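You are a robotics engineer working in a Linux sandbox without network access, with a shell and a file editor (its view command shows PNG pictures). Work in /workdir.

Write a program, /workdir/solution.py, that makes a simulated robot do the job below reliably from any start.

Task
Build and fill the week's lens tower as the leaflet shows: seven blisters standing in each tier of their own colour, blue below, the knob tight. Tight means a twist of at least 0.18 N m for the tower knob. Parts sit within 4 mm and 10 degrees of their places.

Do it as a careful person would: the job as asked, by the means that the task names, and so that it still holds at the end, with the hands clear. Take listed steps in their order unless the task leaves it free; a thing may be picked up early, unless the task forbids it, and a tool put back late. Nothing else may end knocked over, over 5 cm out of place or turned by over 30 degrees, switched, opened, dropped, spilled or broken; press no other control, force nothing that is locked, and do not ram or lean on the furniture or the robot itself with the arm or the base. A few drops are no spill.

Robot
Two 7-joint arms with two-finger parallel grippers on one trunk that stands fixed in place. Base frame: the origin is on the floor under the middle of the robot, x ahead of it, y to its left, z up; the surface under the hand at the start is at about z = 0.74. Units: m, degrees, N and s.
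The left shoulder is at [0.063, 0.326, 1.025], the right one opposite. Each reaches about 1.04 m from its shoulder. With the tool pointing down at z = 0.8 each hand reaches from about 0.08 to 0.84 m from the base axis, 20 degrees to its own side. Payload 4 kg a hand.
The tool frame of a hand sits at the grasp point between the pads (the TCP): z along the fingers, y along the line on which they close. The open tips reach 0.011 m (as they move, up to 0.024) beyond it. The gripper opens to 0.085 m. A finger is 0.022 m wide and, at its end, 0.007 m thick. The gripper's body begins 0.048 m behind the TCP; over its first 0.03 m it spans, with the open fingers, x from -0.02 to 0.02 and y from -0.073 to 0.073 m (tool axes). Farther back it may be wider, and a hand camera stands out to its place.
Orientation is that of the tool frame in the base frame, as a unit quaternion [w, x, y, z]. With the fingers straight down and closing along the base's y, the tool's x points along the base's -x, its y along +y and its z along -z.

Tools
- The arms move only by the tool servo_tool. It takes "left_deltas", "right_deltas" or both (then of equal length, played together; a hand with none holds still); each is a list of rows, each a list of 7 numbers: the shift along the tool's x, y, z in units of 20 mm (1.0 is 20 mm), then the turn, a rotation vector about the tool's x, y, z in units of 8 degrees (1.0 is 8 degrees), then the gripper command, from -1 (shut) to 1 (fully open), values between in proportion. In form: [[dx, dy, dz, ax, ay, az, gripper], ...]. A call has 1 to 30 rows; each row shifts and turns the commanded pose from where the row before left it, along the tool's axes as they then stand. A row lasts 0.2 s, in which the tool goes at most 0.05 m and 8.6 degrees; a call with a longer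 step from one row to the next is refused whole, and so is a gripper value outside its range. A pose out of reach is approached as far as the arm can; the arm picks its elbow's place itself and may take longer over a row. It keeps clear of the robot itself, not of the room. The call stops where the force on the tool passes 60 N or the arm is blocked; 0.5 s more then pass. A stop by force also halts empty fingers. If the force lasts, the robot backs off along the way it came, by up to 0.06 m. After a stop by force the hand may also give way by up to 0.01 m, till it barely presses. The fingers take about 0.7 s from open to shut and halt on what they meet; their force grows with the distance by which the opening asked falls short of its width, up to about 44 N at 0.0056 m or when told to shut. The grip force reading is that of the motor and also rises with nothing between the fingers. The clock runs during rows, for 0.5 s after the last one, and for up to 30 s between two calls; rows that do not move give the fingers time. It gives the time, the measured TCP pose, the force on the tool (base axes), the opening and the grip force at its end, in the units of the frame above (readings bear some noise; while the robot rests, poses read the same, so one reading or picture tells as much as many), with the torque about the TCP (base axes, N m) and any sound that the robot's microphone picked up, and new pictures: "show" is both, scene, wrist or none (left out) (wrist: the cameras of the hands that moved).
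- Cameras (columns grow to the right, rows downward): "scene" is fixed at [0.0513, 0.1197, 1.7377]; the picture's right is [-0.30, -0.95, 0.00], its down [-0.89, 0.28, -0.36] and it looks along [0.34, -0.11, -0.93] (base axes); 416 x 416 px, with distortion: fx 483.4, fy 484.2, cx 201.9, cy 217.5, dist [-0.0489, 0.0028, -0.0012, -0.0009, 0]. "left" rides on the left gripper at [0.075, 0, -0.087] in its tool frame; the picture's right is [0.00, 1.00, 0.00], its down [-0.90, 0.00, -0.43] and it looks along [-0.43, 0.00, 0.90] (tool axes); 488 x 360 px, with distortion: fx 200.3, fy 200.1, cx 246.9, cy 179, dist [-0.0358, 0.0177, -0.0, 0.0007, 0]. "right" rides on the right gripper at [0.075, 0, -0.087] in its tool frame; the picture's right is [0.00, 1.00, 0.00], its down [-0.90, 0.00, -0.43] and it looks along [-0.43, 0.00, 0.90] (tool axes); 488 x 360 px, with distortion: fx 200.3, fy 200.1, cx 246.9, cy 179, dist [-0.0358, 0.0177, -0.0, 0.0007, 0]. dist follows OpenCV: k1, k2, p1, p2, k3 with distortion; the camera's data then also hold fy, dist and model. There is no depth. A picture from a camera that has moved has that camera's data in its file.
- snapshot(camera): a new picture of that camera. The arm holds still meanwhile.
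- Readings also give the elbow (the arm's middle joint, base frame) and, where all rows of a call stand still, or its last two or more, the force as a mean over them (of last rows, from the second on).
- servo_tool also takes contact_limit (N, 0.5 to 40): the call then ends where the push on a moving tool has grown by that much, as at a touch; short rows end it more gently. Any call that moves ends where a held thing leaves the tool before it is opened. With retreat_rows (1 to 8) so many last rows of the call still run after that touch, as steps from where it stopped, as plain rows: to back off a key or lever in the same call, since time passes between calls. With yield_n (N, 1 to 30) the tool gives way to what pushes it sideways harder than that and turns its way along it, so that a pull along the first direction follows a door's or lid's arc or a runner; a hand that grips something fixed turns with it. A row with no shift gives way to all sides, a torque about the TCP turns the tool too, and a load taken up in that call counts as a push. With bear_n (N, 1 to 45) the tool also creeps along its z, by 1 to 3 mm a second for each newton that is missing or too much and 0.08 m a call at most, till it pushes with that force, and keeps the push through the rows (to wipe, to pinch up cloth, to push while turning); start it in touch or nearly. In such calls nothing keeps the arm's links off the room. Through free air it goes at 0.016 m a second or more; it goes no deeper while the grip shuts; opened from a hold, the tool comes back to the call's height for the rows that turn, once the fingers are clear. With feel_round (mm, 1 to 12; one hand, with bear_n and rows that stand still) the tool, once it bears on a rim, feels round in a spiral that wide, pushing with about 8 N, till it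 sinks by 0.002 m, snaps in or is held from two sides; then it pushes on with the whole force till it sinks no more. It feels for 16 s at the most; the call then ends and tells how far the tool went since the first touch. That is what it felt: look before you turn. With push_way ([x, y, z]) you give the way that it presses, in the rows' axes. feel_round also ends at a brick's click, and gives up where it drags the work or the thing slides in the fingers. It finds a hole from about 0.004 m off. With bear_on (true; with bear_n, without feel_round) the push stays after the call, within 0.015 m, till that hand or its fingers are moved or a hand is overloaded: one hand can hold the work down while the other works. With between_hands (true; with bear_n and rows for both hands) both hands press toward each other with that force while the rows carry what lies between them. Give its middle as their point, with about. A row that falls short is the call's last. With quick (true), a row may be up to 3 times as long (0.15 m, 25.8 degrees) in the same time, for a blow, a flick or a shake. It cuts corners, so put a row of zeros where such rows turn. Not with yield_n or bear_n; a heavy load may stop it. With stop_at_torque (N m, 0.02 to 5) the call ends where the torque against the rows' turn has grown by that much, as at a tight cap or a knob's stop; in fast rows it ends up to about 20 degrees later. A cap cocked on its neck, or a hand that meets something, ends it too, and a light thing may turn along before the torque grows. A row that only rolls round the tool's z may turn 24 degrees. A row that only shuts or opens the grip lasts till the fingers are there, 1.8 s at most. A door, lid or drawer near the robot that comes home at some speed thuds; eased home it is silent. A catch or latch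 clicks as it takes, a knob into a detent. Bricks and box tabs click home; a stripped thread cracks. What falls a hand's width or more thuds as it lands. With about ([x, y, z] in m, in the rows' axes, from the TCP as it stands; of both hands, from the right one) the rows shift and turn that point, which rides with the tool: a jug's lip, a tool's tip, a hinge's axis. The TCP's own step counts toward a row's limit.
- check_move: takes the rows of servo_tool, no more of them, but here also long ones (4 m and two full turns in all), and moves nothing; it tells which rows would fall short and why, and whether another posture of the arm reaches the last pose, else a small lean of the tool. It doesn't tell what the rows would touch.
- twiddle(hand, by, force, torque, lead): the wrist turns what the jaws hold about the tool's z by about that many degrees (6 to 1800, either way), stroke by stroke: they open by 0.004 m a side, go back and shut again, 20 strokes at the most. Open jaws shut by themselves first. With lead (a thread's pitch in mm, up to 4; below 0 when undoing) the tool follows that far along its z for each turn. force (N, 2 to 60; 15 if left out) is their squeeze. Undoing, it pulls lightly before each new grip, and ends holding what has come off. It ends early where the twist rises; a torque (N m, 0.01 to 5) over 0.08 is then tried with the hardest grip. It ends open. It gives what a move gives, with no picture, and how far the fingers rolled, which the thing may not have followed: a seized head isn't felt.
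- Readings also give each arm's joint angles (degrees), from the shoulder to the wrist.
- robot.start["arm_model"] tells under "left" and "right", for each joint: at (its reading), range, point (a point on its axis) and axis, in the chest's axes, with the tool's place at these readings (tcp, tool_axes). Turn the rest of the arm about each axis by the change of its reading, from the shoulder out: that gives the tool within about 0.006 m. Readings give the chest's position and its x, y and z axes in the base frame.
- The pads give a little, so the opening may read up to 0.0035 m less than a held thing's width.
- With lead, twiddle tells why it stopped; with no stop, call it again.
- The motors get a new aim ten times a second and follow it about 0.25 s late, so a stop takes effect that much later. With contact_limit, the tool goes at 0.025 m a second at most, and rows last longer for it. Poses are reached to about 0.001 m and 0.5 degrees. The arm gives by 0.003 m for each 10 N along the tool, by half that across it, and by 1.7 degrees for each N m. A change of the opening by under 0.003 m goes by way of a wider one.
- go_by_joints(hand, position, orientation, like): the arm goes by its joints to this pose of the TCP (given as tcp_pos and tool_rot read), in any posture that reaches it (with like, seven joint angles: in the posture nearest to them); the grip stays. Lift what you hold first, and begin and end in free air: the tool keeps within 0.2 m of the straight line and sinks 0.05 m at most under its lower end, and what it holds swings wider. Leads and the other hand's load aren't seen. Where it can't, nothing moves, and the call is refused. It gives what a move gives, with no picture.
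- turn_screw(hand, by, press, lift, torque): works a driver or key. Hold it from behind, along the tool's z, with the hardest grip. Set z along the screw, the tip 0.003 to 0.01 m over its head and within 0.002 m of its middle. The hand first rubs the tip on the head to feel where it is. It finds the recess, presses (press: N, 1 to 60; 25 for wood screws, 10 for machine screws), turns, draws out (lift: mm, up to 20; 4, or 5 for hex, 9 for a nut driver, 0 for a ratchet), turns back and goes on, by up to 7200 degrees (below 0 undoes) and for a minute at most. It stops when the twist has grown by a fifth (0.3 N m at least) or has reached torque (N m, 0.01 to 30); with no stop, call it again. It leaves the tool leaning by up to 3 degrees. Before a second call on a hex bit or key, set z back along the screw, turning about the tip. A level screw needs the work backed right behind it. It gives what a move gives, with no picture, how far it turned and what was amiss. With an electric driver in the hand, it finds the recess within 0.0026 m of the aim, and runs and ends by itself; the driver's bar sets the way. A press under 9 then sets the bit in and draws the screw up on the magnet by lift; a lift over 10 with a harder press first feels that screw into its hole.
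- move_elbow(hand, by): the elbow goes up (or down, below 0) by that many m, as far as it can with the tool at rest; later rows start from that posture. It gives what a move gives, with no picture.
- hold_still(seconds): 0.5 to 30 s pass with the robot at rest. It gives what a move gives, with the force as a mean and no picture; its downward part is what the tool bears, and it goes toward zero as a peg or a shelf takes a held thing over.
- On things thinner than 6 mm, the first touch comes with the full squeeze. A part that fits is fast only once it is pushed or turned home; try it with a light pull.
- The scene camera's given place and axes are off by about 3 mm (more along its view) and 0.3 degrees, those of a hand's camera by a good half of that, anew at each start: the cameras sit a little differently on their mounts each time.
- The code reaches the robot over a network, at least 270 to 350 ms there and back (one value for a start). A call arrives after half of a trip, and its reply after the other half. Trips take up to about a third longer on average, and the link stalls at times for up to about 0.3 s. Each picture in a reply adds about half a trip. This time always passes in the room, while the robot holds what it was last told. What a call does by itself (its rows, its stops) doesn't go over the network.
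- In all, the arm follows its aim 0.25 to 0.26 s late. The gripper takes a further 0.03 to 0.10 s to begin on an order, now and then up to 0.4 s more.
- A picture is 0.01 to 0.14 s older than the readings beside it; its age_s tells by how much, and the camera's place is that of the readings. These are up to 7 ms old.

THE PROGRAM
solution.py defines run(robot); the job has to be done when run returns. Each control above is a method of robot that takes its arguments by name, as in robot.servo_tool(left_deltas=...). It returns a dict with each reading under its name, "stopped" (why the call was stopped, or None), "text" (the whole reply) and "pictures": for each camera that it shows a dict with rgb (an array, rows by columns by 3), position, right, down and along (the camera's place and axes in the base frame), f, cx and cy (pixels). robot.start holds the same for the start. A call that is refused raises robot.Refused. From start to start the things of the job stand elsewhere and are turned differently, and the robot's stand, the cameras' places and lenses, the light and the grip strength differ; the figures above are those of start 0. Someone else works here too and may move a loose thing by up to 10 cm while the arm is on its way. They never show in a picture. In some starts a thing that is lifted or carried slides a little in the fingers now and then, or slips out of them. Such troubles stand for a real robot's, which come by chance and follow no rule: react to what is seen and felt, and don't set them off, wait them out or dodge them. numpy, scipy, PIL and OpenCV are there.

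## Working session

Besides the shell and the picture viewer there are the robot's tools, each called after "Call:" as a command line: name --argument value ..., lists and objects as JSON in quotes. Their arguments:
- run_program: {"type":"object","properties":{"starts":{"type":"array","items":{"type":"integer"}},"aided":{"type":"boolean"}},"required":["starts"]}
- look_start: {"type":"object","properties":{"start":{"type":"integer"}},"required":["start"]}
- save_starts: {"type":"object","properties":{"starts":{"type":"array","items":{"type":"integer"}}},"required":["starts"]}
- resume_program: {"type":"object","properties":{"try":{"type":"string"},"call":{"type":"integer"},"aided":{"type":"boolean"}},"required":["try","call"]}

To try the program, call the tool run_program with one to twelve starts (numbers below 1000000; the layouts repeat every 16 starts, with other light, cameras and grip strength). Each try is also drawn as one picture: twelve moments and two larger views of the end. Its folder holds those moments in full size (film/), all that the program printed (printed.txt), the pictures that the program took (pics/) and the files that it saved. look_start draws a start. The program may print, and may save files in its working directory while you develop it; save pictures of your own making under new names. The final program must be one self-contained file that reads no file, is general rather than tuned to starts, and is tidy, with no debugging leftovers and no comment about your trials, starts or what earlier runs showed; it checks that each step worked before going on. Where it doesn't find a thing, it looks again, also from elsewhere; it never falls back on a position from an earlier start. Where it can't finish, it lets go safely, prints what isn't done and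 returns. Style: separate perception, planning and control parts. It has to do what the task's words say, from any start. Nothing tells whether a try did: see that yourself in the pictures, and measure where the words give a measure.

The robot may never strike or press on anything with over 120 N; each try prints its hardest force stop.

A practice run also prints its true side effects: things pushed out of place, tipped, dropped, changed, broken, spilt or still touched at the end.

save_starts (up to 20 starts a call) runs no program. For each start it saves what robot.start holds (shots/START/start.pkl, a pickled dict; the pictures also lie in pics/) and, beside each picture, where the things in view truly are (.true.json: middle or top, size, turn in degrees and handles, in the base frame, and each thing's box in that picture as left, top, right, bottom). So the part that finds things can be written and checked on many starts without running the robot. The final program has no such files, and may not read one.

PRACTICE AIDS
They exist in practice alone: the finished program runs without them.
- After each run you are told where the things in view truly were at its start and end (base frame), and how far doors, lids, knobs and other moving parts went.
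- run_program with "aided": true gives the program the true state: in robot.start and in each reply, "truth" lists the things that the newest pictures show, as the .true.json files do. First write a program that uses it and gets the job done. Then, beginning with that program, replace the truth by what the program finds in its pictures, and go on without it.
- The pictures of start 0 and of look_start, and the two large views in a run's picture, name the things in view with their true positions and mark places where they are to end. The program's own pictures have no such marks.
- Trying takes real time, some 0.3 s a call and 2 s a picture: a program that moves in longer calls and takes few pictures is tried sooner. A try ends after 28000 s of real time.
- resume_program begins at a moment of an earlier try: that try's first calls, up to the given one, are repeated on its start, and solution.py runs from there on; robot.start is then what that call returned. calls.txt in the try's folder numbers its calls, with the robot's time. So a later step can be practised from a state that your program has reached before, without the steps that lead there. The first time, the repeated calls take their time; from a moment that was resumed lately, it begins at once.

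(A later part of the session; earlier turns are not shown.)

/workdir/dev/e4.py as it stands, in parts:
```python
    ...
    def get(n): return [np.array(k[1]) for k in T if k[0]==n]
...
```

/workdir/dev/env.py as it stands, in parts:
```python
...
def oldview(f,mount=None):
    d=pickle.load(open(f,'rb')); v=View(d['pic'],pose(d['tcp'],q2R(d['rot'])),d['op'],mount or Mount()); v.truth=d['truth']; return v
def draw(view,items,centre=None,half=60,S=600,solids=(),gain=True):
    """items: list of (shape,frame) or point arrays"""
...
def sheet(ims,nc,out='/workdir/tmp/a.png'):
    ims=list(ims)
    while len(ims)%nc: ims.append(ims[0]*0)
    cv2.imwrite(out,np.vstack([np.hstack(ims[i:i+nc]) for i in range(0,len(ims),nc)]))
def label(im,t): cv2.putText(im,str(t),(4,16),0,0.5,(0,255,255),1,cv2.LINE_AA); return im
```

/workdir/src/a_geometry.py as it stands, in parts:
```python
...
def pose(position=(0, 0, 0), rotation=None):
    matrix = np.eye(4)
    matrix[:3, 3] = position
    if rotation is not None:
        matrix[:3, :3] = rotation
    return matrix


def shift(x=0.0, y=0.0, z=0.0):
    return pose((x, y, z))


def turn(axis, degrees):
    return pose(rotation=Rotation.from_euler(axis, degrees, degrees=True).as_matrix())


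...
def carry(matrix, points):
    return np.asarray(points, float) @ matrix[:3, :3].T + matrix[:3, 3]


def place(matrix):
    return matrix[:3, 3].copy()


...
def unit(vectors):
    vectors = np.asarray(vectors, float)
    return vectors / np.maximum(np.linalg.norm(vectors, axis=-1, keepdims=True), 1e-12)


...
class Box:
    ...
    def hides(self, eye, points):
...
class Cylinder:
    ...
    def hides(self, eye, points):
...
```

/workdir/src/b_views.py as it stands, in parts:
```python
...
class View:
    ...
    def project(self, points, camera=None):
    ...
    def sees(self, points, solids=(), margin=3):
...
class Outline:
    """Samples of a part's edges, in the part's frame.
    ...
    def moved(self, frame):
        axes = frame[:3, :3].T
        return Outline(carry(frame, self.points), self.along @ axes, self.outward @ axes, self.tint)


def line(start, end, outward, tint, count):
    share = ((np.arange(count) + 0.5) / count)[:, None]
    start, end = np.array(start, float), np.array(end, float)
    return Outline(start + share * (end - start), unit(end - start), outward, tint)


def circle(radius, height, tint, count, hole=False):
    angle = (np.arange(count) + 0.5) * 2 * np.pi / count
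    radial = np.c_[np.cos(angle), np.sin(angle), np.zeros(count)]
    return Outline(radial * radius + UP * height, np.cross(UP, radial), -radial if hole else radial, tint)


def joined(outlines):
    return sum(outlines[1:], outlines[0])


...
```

View /workdir/tmp/a.png

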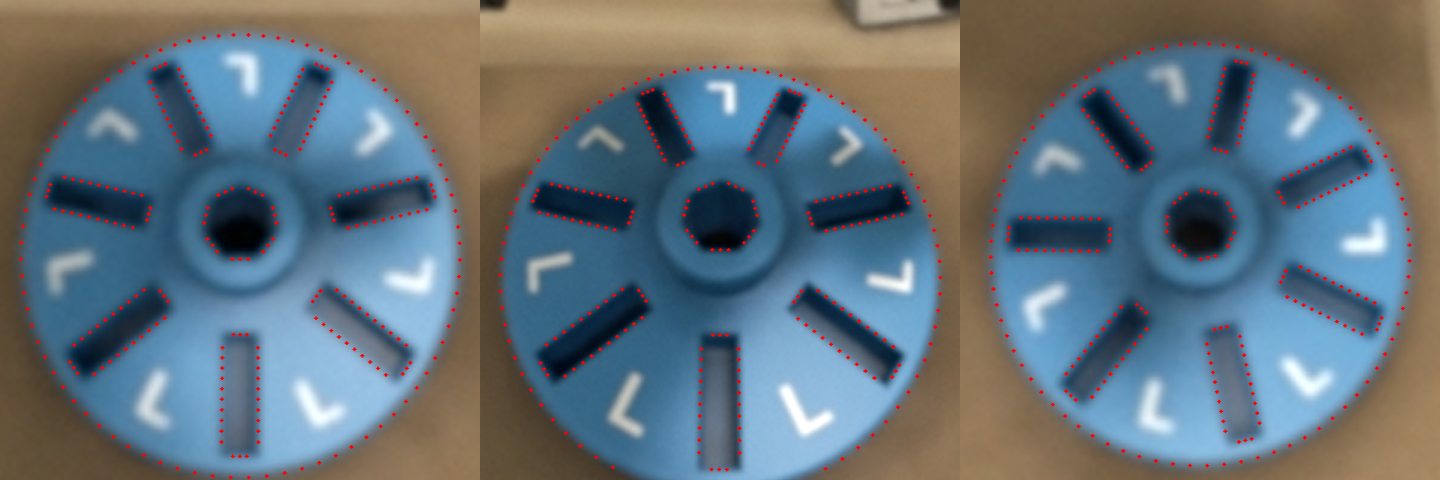

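```bash
cd /workdir && cat > tmp/m2.py <<'E'
exec(open('/workdir/dev/env.py').read())
ims=[]
for f,h in [('006_start11/left_bl0',75),('006_start11/right_bl0',75),('006_start4/right_bl0',75)]:
    v=oldview(f'runs/{f}.pkl'); c=place(v.tool)*[1,1,0]+[0,0,0.775]; ims.append(label(draw(v,[],c,h,480),f))
v=oldview('runs/004_start0/v15.pkl'); ims.append(draw(v,[],carry(v.tool,[0,0,0.04]),45,480))
for n in (18,20):
    v=oldview(f'runs/004_start0/v{n}.pkl'); ims.append(cv2.resize(np.clip(v.rgb[::-1,::-1,::-1][:,64:424]*1.6,0,255).astype(np.uint8),(480,480),interpolation=cv2.INTER_CUBIC))
for n in (15,16,14,13,7,8):
    v=oldview(f'runs/003_start0/v{n:02d}.pkl'); ims.append(label(cv2.resize(np.clip(v.rgb[::-1,::-1,::-1][:,64:424]*1.4,0,255).astype(np.uint8),(480,480),interpolation=cv2.INTER_CUBIC),n))
sheet(ims,4)
E
python tmp/m2.py
```

```text
(no output)
```

View /workdir/tmp/a.png

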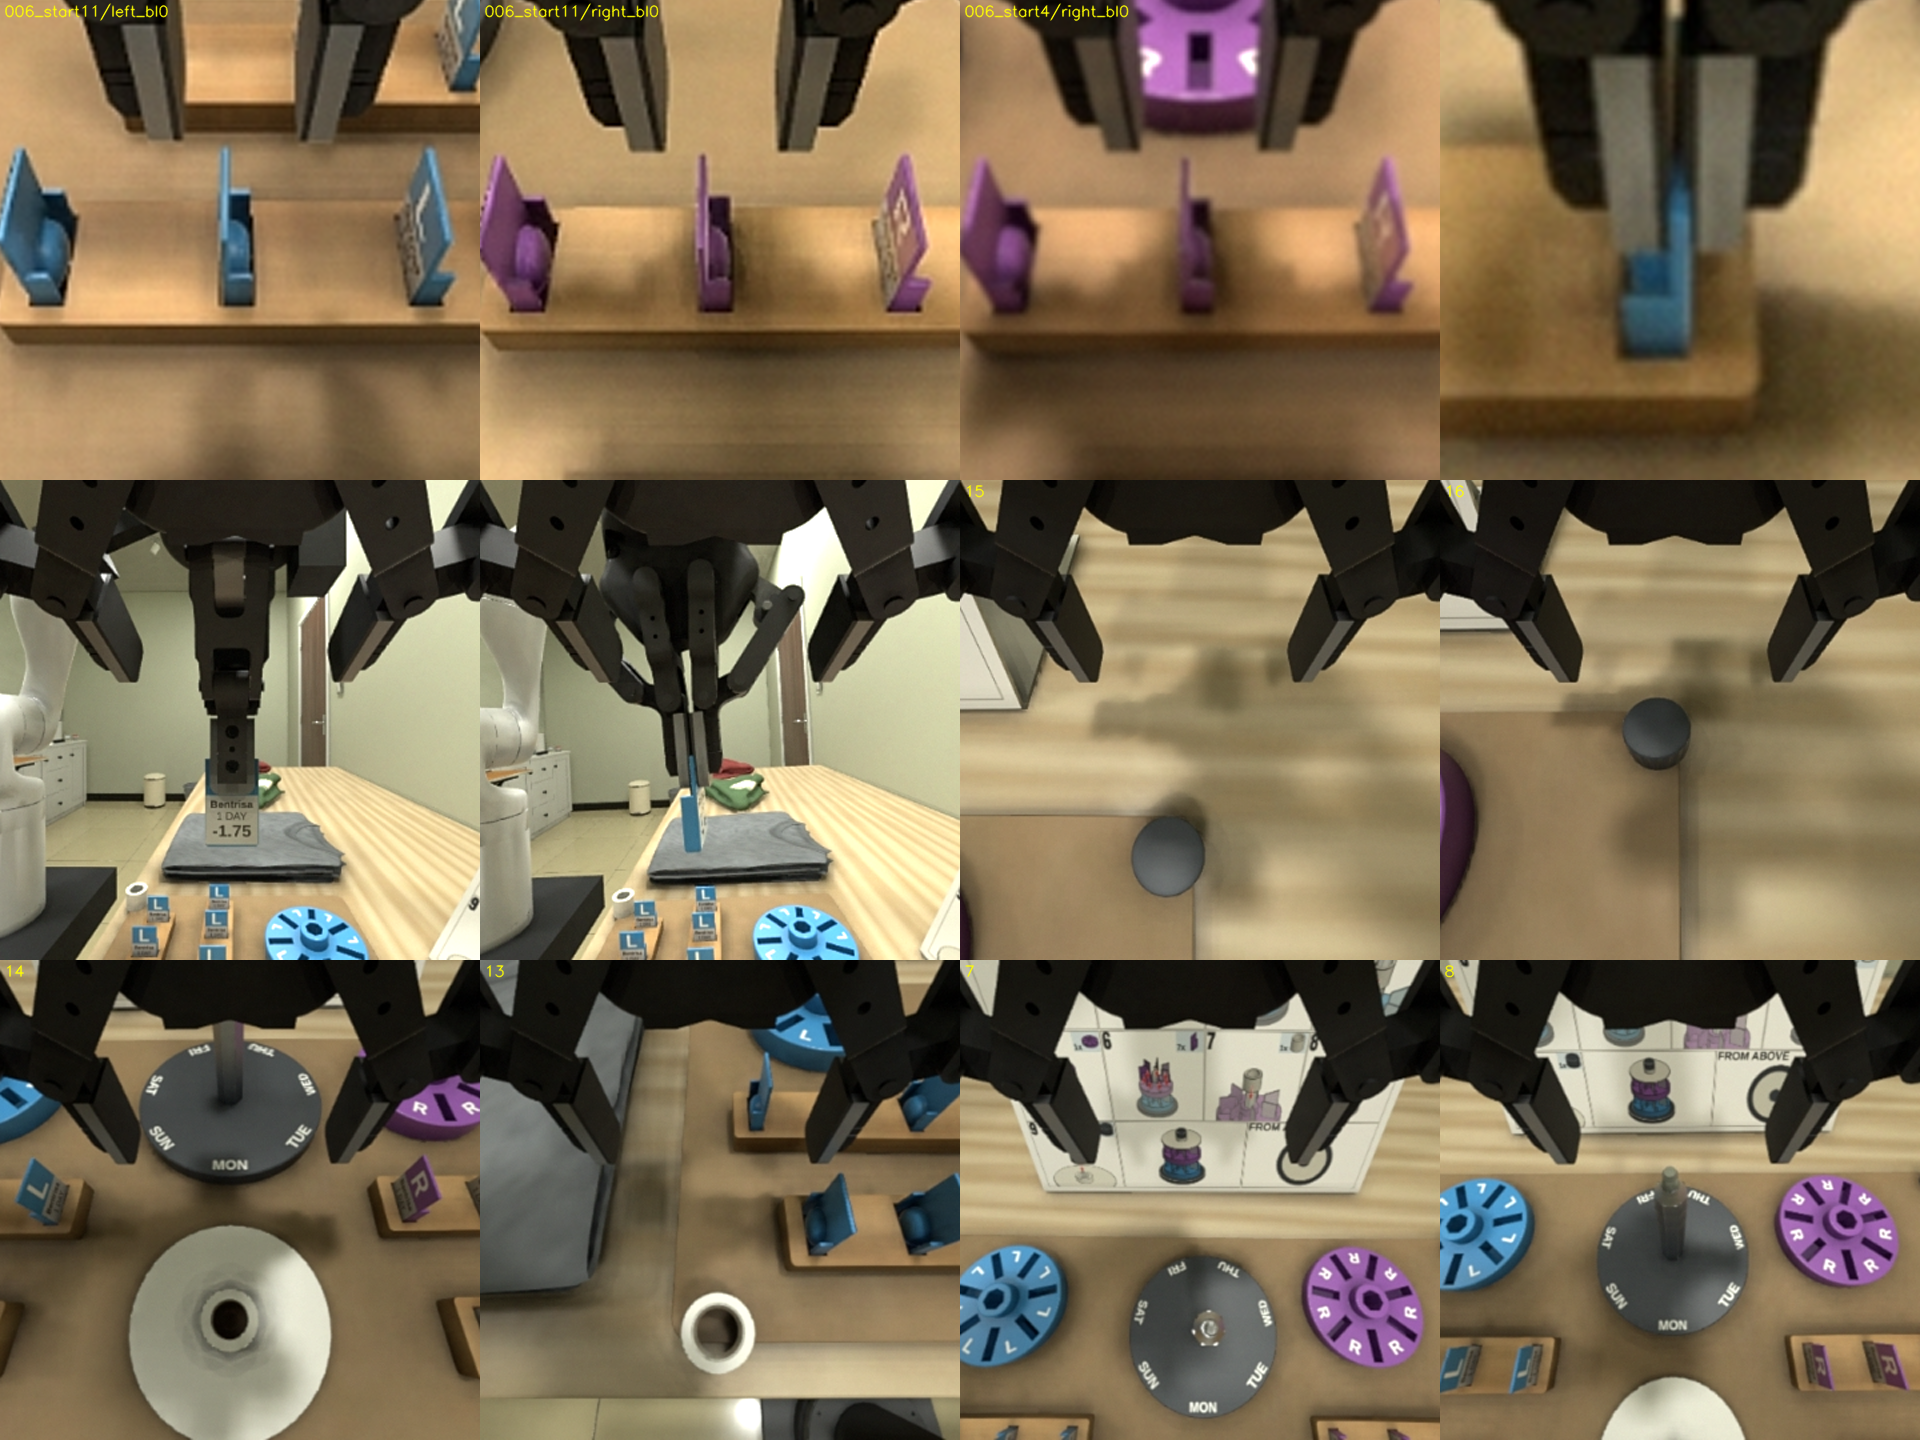

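```bash
cd /workdir && cat > src/c_shapes.py <<'E'

# ======================================================================================
# Perception: the shapes of the parts
# ======================================================================================

TABLE_TOP, MAT_TOP = 0.740, 0.748
DAYS = 7
DAY_ANGLE = 360.0 / DAYS

NOT_WOOD = np.array([-0.8, -0.1, 0.9])
LIGHT = np.array([0.2, 0.35, 0.45])
WHITE = np.array([-0.3, 0.1, 1.0])
DARK = np.array([-0.9, -0.2, 0.5])


def drum(eye, radius, low, high, tint, count, foot=True):
    """The silhouette of an upright cylinder, seen from above."""
    top = circle(radius, high, tint, count)
    near = ((eye - top.points) * top.outward).sum(1) > 0
    outline = top[~near]
    if foot:
        outline += circle(radius, low, tint, count)[near]
    span = np.hypot(*eye[:2])
    sides = int((high - low) * span / np.linalg.norm(eye) / (3 * MM))
    if span > 1.5 * radius and sides:
        for sense in (1, -1):
            angle = np.arctan2(eye[1], eye[0]) + sense * np.arccos(radius / span)
            out = np.array([np.cos(angle), np.sin(angle), 0])
            outline += line(out * radius + UP * low, out * radius + UP * high, out, tint, sides)
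    return outline


def near_rim(eye, radius, height, tint, count):
    """The edge between a cylinder's top and the part of its wall that is in sight."""
    top = circle(radius, height, tint, count)
    return top[(unit(eye - top.points) * top.outward).sum(1) > 0.25]


def box_silhouette(eye, low, high, tint, spacing):
    ends, lines = np.array([low, high]), []
    for a in range(3):
        b, c = (a + 1) % 3, (a + 2) % 3
        for i, j in ((0, 0), (0, 1), (1, 0), (1, 1)):
            out = np.zeros(3)
            out[b], out[c] = 2 * i - 1, 2 * j - 1
            corners = ends.copy()
            corners[:, b], corners[:, c] = ends[i, b], ends[j, c]
            facing = (eye - corners[0]) * out
            if (facing[b] > 0) != (facing[c] > 0):
                way = corners[1] - corners[0]
                seen = np.linalg.norm(np.cross(way, unit(eye - corners.mean(0))))
                lines.append(line(*corners, out, tint, max(1, round(seen / spacing))))
    return joined(lines)


class Foot:
    radius, height = 74 * MM, 14 * MM
    post_radius, post_top, stud_radius, stud_top = 10 * MM, 146 * MM, 5 * MM, 162 * MM

    def outline(self, eye):
        return (drum(eye, self.radius, 0, self.height, DARK, 110, foot=False)
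                + near_rim(eye, self.radius, self.height, LIGHT, 110))

    def masks(self, frame):
        return [Cylinder(frame, self.post_radius + 3 * MM, self.height, self.stud_top + 3 * MM)]

    def solids(self, frame):
        return [Cylinder(frame, self.radius, 0, self.height),
                Cylinder(frame, self.post_radius, 0, self.post_top),
                Cylinder(frame, self.stud_radius, 0, self.stud_top)]


class Tier:
    """Its x axis runs through the middle of a slot, and through a flat of the bore."""
    radius, deck, height, hub_radius, bore = 59 * MM, 20 * MM, 34.2 * MM, 17 * MM, 9.45 * MM
    slot_from, slot_to, slot_half, slot_floor = 25.5 * MM, 54.8 * MM, 4.7 * MM, 4 * MM

    def __init__(self):
        a, b, w, z, gap = self.slot_from, self.slot_to, self.slot_half, self.deck, 2 * MM
        day = (line((a + gap, w, z), (b - gap, w, z), (0, -1, 0), LIGHT, 10)
               + line((a + gap, -w, z), (b - gap, -w, z), (0, 1, 0), LIGHT, 10)
               + line((a, gap - w, z), (a, w - gap, z), (1, 0, 0), LIGHT, 3)
               + line((b, gap - w, z), (b, w - gap, z), (-1, 0, 0), LIGHT, 3)
               + line((self.bore, -3 * MM, self.height), (self.bore, 3 * MM, self.height),
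                      (-1, 0, 0), LIGHT, 3))
        self.slots = joined([day.moved(turn('z', DAY_ANGLE * k)) for k in range(DAYS)])

    def outline(self, eye):
        return (self.slots + drum(eye, self.radius, 0, self.deck, NOT_WOOD, 84, foot=False)
                + near_rim(eye, self.radius, self.deck, LIGHT, 84))

    def masks(self, frame):
        return [Cylinder(frame, self.hub_radius + 1.5 * MM, 0, self.height - 0.7 * MM)]

    def solids(self, frame):
        return [Cylinder(frame, self.radius, 0, self.deck), Cylinder(frame, self.hub_radius, 0, self.height)]

    def seat(self, day):
        """The pose of the blister of that day, in the tier's frame."""
        return turn('z', DAY_ANGLE * day) @ shift((self.slot_from + self.slot_to) / 2, 0, self.slot_floor)


class Spacer:
    radius, height, bore = 15 * MM, 26 * MM, 10.5 * MM
    hub_radius = radius

    def outline(self, eye):
        return (drum(eye, self.radius, 0, self.height, WHITE, 40)
                + circle(self.bore, self.height, LIGHT, 28, hole=True))

    def masks(self, frame):
        return []

    def solids(self, frame):
        return [Cylinder(frame, self.radius, 0, self.height)]


class Lid:
    radius, deck, height, hub_radius, bore = 60 * MM, 3 * MM, 16 * MM, 15 * MM, 10.5 * MM

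    def outline(self, eye):
        return (drum(eye, self.radius, 0, self.deck, WHITE, 90)
                + circle(self.bore, self.height, LIGHT, 28, hole=True))

    def masks(self, frame):
        return [Cylinder(frame, self.hub_radius + 1.5 * MM, 0, self.height - 0.7 * MM)]

    def solids(self, frame):
        return [Cylinder(frame, self.radius, 0, self.deck), Cylinder(frame, self.hub_radius, 0, self.height)]


class Knob:
    radius, height = 16 * MM, 18 * MM
    hub_radius = radius

    def outline(self, eye):
        return (drum(eye, self.radius, 0, self.height, DARK, 40)
                + near_rim(eye, self.radius, self.height, LIGHT, 40))

    def masks(self, frame):
        return []

    def solids(self, frame):
        return [Cylinder(frame, self.radius, 0, self.height)]


class Blister:
    """A plate with the label toward -y and, on its other side, a dome between two low rails."""
    half_width, half_depth, height = 14 * MM, 4 * MM, 46 * MM
    plate, rail, rail_height = 2.2 * MM, 2 * MM, 26 * MM

    def blocks(self):
        w, d = self.half_width, self.half_depth
        return [((-w, -d, 0), (w, self.plate - d, self.height)),
                ((-w, -d, 0), (self.rail - w, d, self.rail_height)),
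                ((w - self.rail, -d, 0), (w, d, self.rail_height))]

    def outline(self, eye):
        blocks = self.blocks()
        edges = joined([box_silhouette(eye, low, high, NOT_WOOD, 1.3 * MM) for low, high in blocks])
        across = unit(np.cross(edges.along, edges.points - eye))
        across *= np.sign((across * edges.outward).sum(1))[:, None]
        beside = eye + 2 * (edges.points + 0.8 * MM * across - eye)
        dome = ((-9 * MM, -self.half_depth, 4 * MM), (9 * MM, self.half_depth, 22 * MM))
        covered = np.any([Box(pose(), *block).hides(eye, beside) for block in [*blocks, dome]], 0)
        return Outline(edges.points, edges.along, across, edges.tint)[~covered]

    def masks(self, frame):
        return []

    def solids(self, frame):
        return [Box(frame, *block) for block in self.blocks()]


FOOT, TIER, SPACER, LID, KNOB, BLISTER = Foot(), Tier(), Spacer(), Lid(), Knob(), Blister()

E
cat > src/d_search.py <<'E'

# ======================================================================================
# Perception: finding the parts on the table
# ======================================================================================

CELL = 2 * MM
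GRID = np.stack(np.meshgrid(np.arange(0.10, 0.90, CELL), np.arange(-0.64, 0.64, CELL), indexing='ij'), -1)
WOOD_COLOUR = np.array([1.0, 0.80, 0.53])


def soft(values, low, high):
    return np.clip((values - low) / (high - low), 0, 1)


def balanced(view):
    """The picture, scaled so that the table and the mat have their usual colour."""
    spots = GRID[40:300:6, 110:530:6]
    spots = np.dstack([spots, np.full(spots.shape[:2], MAT_TOP)])
    colours = view.at(view.project(spots))[view.sees(spots)]
    if len(colours) < 20:
        colours = view.rgb[200::4, ::4].reshape(-1, 3)
    colours = np.maximum(colours, 1)
    warm = colours[colours[:, 0] > 1.25 * colours[:, 2]]
    wood = warm if len(warm) > 0.1 * len(colours) else colours
    typical = np.median(wood / wood[:, :1], 0) * np.median(wood[:, 0])
    return np.maximum(view.rgb * (WOOD_COLOUR / typical), 0.02).astype(np.float32)


def colour_classes(view):
    """How much each pixel looks like each of the colours on the table, from 0 to 1."""
    if not hasattr(view, 'classes'):
        red, green, blue = np.log(cv2.GaussianBlur(balanced(view), (0, 0), 0.6) + 0.02).transpose(2, 0, 1)
        cool, violet, level = blue - red, (red + blue) / 2 - green, np.exp((green + blue) / 2)
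        plain = soft(cool, -0.42, -0.25) * soft(cool, 0.5, 0.3) * soft(violet, 0.2, 0.1)
        view.classes = {
            'blue': soft(cool, 0.25, 0.55) * soft(violet, 0.15, 0.05),
            'purple': soft(violet, 0.15, 0.35) * soft(cool, -0.55, -0.35),
            'white': plain * soft(level, 0.55, 0.75),
            'dark': plain * soft(level, 0.70, 0.50),
            'wood': soft(cool, -0.28, -0.45) * soft(violet, 0.15, 0.05)}
    return view.classes


def from_above(view, colour, height):
    """A map of one colour on a level plane, and of where the view shows that plane."""
    spots = np.dstack([GRID, np.full(GRID.shape[:2], height)])
    seen = view.sees(spots[::2, ::2]).repeat(2, 0).repeat(2, 1)[:GRID.shape[0], :GRID.shape[1]]
    shade = np.clip(view.at(view.project(spots), colour_classes(view)[colour].astype(np.float32)), 0, 1)
    return shade * seen, seen.astype(np.float32)


def ring_mean(shade, seen, inner, outer):
    """The mean of a map in a ring round each cell, and the share of that ring in sight."""
    cells = np.arange(-int(outer / CELL), int(outer / CELL) + 1) * CELL
    span = np.hypot(*np.meshgrid(cells, cells))
    ring = ((span >= inner) & (span <= outer)).astype(np.float32)
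    ring /= ring.sum()
    share = cv2.filter2D(seen, -1, ring, borderType=cv2.BORDER_CONSTANT)
    return cv2.filter2D(shade, -1, ring, borderType=cv2.BORDER_CONSTANT) / np.maximum(share, 0.05), share


def peaks(score, least, spacing, most):
    """The best places of a map as (x, y, score), best first."""
    score, found = score.copy(), []
    while len(found) < most:
        best = np.unravel_index(np.argmax(score), score.shape)
        if score[best] < least:
            break
        found.append((*GRID[best], float(score[best])))
        score[np.linalg.norm(GRID - GRID[best], axis=-1) < spacing] = 0
    return found


def find_round(views, colour, radius, height, hole=0.0, most=3):
    """Places where the views show a disc of that colour with wood around it."""
    total, weights = 0, 0
    for view in views:
        shade, seen = from_above(view, colour, height)
        wood, _ = from_above(view, 'wood', height)
        inside, inside_seen = ring_mean(shade, seen, hole, radius)
        beyond, beyond_seen = ring_mean(shade, seen, radius + 6 * MM, radius + 16 * MM)
        around, _ = ring_mean(wood, seen, radius + 6 * MM, radius + 16 * MM)
        weight = soft(np.minimum(inside_seen, beyond_seen), 0.4, 1.0)
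        total = total + weight * np.maximum(inside - 0.8 * beyond, 0) * soft(around, 0.1, 0.5)
        weights = weights + weight
    return peaks(total / np.maximum(weights, 0.5), 0.2, 1.8 * radius, most)


def find_blisters(views, colour, keep_out):
    """Places where all the views that show them have a small upright thing of that colour."""
    total, weights = 0, 0
    for view in views:
        shade, seen = from_above(view, colour, MAT_TOP + 0.040)
        mean, share = ring_mean(shade, seen, 0, 10 * MM)
        weight = soft(share, 0.7, 1.0)
        total, weights = total + weight * np.log(mean + 0.02), weights + weight
    score = np.exp(total / np.maximum(weights, 1e-3)) * soft(weights, 0, 1)
    for frame, radius in keep_out:
        score[np.linalg.norm(GRID - frame[:2, 3], axis=-1) < radius] = 0
    return peaks(score, 0.1, 30 * MM, 14)

E
cat > tmp/m3.py <<'E'
exec(open('/workdir/dev/env.py').read())
import time
ims=[]
for st in [0,2,4,5,7,8,9,11,12,14,17,22]:
    t0=time.time()
    vs=[oldview(f'runs/006_start{st}/{h}_survey{x}.pkl') for h in ('left','right') for x in (0.3,0.5)]
    R={}
    R['foot']=find_round(vs,'dark',0.072,0.762)
    R['blue']=find_round(vs,'blue',0.058,0.766); R['purple']=find_round(vs,'purple',0.058,0.766)
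    R['lid']=find_round(vs,'white',0.058,0.751)
    R['sp']=find_round(vs,'white',0.016,0.763,0.008,most=4)
    R['knob']=find_round(vs,'dark',0.015,0.755)
    for c in ('blue','purple'): R['b'+c]=find_blisters(vs,c,[(pose((*R[c][0][:2],0)),0.08)])
    print(st,' | '.join(k+' '+' '.join('%.2f'%p[2] for p in v) for k,v in R.items()),'%.1fs'%(time.time()-t0))
    sp=np.dstack([GRID,np.full(GRID.shape[:2],0.76)]); acc=0;w=0
    for v in vs:
        s=v.sees(sp)[...,None]/np.linalg.norm(sp-v.eye,axis=-1)[...,None]**8; acc=acc+v.at(v.project(sp),balanced(v))*s; w=w+s
    im=np.clip(acc/(w+1e-9)*170,0,255).astype(np.uint8)[:,:,::-1].copy()
    for k,v in R.items():
        for i,p in enumerate(v):
            c=(int((p[1]+0.64)/CELL),int((p[0]-0.1)/CELL)); cv2.circle(im,c,dict(foot=37,blue=30,purple=30,lid=30,sp=9,knob=9).get(k,3),dict(sp=(0,255,0),knob=(0,255,255)).get(k,(0,0,255)),1)
    ims.append(label(im[20:380,50:590][::-1,::-1].copy(),st))
sheet(ims,3)
E
python tmp/m3.py
```

```text
0 foot 0.72 0.24 | blue 0.83 | purple 0.84 | lid 0.86 0.27 0.26 | sp 0.68 0.46 0.34 0.34 | knob 0.83 0.66 0.56 | bblue 0.36 0.25 0.22 | bpurple 0.77 0.56 0.55 0.55 0.54 0.54 0.51 0.46 0.42 0.35 0.21 0.20 0.10 13.1s
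2 foot 0.63 0.40 0.37 | blue 0.71 | purple 0.89 | lid 0.96 0.44 0.37 | sp 0.79 0.64 0.45 0.43 | knob 0.66 0.44 0.42 | bblue 0.41 0.30 0.29 0.16 0.12 0.10 0.10 | bpurple 1.02 0.84 0.79 0.53 0.46 0.40 0.36 0.28 0.27 0.18 0.15 0.12 13.3s
4 foot 0.68 0.23 | blue 0.68 | purple 0.81 | lid 0.79 0.28 0.26 | sp 0.48 0.35 0.34 0.33 | knob 0.76 0.61 0.55 | bblue 0.29 0.14 0.13 | bpurple 0.73 0.47 0.42 0.41 0.41 0.38 0.34 0.27 0.22 0.14 0.13 0.12 0.11 0.10 13.9s
5 foot 0.70 0.39 0.34 | blue 0.72 | purple 0.86 | lid 0.94 0.47 0.38 | sp 0.63 0.56 0.54 0.52 | knob 0.93 0.53 0.44 | bblue 0.38 0.35 0.34 0.20 0.16 0.15 | bpurple 0.72 0.55 0.51 0.42 0.36 0.30 0.19 0.14 0.12 0.10 0.10 15.1s
7 foot 0.77 0.23 | blue 0.74 | purple 0.83 | lid 0.76 0.33 0.24 | sp 0.53 0.49 0.44 0.38 | knob 0.89 0.57 0.57 | bblue 0.27 0.27 0.21 0.13 | bpurple 1.02 0.83 0.80 0.64 0.58 0.55 0.54 0.51 0.44 0.35 0.29 0.24 0.12 0.11 14.4s
8 foot 0.54 0.51 0.51 | blue 0.80 | purple 0.83 | lid 0.93 0.42 0.41 | sp 0.79 0.69 0.59 0.47 | knob 0.88 0.51 0.48 | bblue 0.24 0.18 0.16 0.13 0.11 0.11 | bpurple 0.86 0.56 0.55 0.53 0.52 0.42 0.40 0.30 0.22 0.13 14.2s
9 foot 0.72 0.39 0.36 | blue 0.64 | purple 0.83 | lid 0.86 0.28 0.25 | sp 0.58 0.53 0.41 0.36 | knob 0.72 0.66 0.57 | bblue 0.40 0.36 0.22 0.21 0.13 0.11 0.11 | bpurple 0.86 0.77 0.39 0.33 0.29 0.14 0.12 0.11 14.3s
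11 foot 0.68 0.51 0.47 | blue 0.77 | purple 0.91 | lid 0.95 0.42 0.41 | sp 0.73 0.61 0.56 0.49 | knob 0.92 0.49 0.44 | bblue 0.72 0.47 0.44 0.35 0.30 0.25 0.22 0.22 0.19 0.11 | bpurple 0.93 0.45 0.43 0.31 0.20 0.20 0.16 0.15 0.14 14.9s
12 foot 0.64 0.38 0.37 | blue 0.79 | purple 0.84 | lid 0.88 0.44 0.34 | sp 0.69 0.61 0.54 0.48 | knob 0.80 0.53 0.52 | bblue 0.37 0.26 0.21 0.20 0.12 0.10 | bpurple 1.02 0.94 0.88 0.72 0.58 0.58 0.55 0.52 0.45 0.32 0.31 0.30 0.20 0.12 14.7s
14 foot 0.70 0.41 0.38 | blue 0.83 | purple 0.87 | lid 0.85 0.47 0.46 | sp 0.70 0.56 0.46 0.39 | knob 0.85 0.53 0.52 | bblue 0.40 0.29 0.22 0.20 0.13 0.10 | bpurple 1.02 1.00 0.90 0.88 0.62 0.57 0.52 0.51 0.43 0.33 0.30 0.29 0.27 0.19 14.5s
17 foot 0.73 0.23 | blue 0.70 | purple 0.81 | lid 0.77 0.36 0.23 | sp 0.43 0.36 0.34 0.33 | knob 0.93 0.61 0.58 | bblue 0.27 0.27 0.24 0.12 | bpurple 1.01 0.89 0.79 0.61 0.59 0.56 0.53 0.49 0.43 0.34 0.33 0.27 0.20 0.13 14.9s
22 foot 0.70 | blue 0.84 | purple 0.78 | lid 0.82 0.40 0.30 | sp 0.65 0.62 0.43 0.42 | knob 0.83 0.55 0.50 | bblue 0.28 0.23 0.22 0.12 | bpurple 0.71 0.48 0.48 0.46 0.45 0.45 0.44 0.29 0.20 0.14 0.14 0.13 0.13 0.12 13.8s
```

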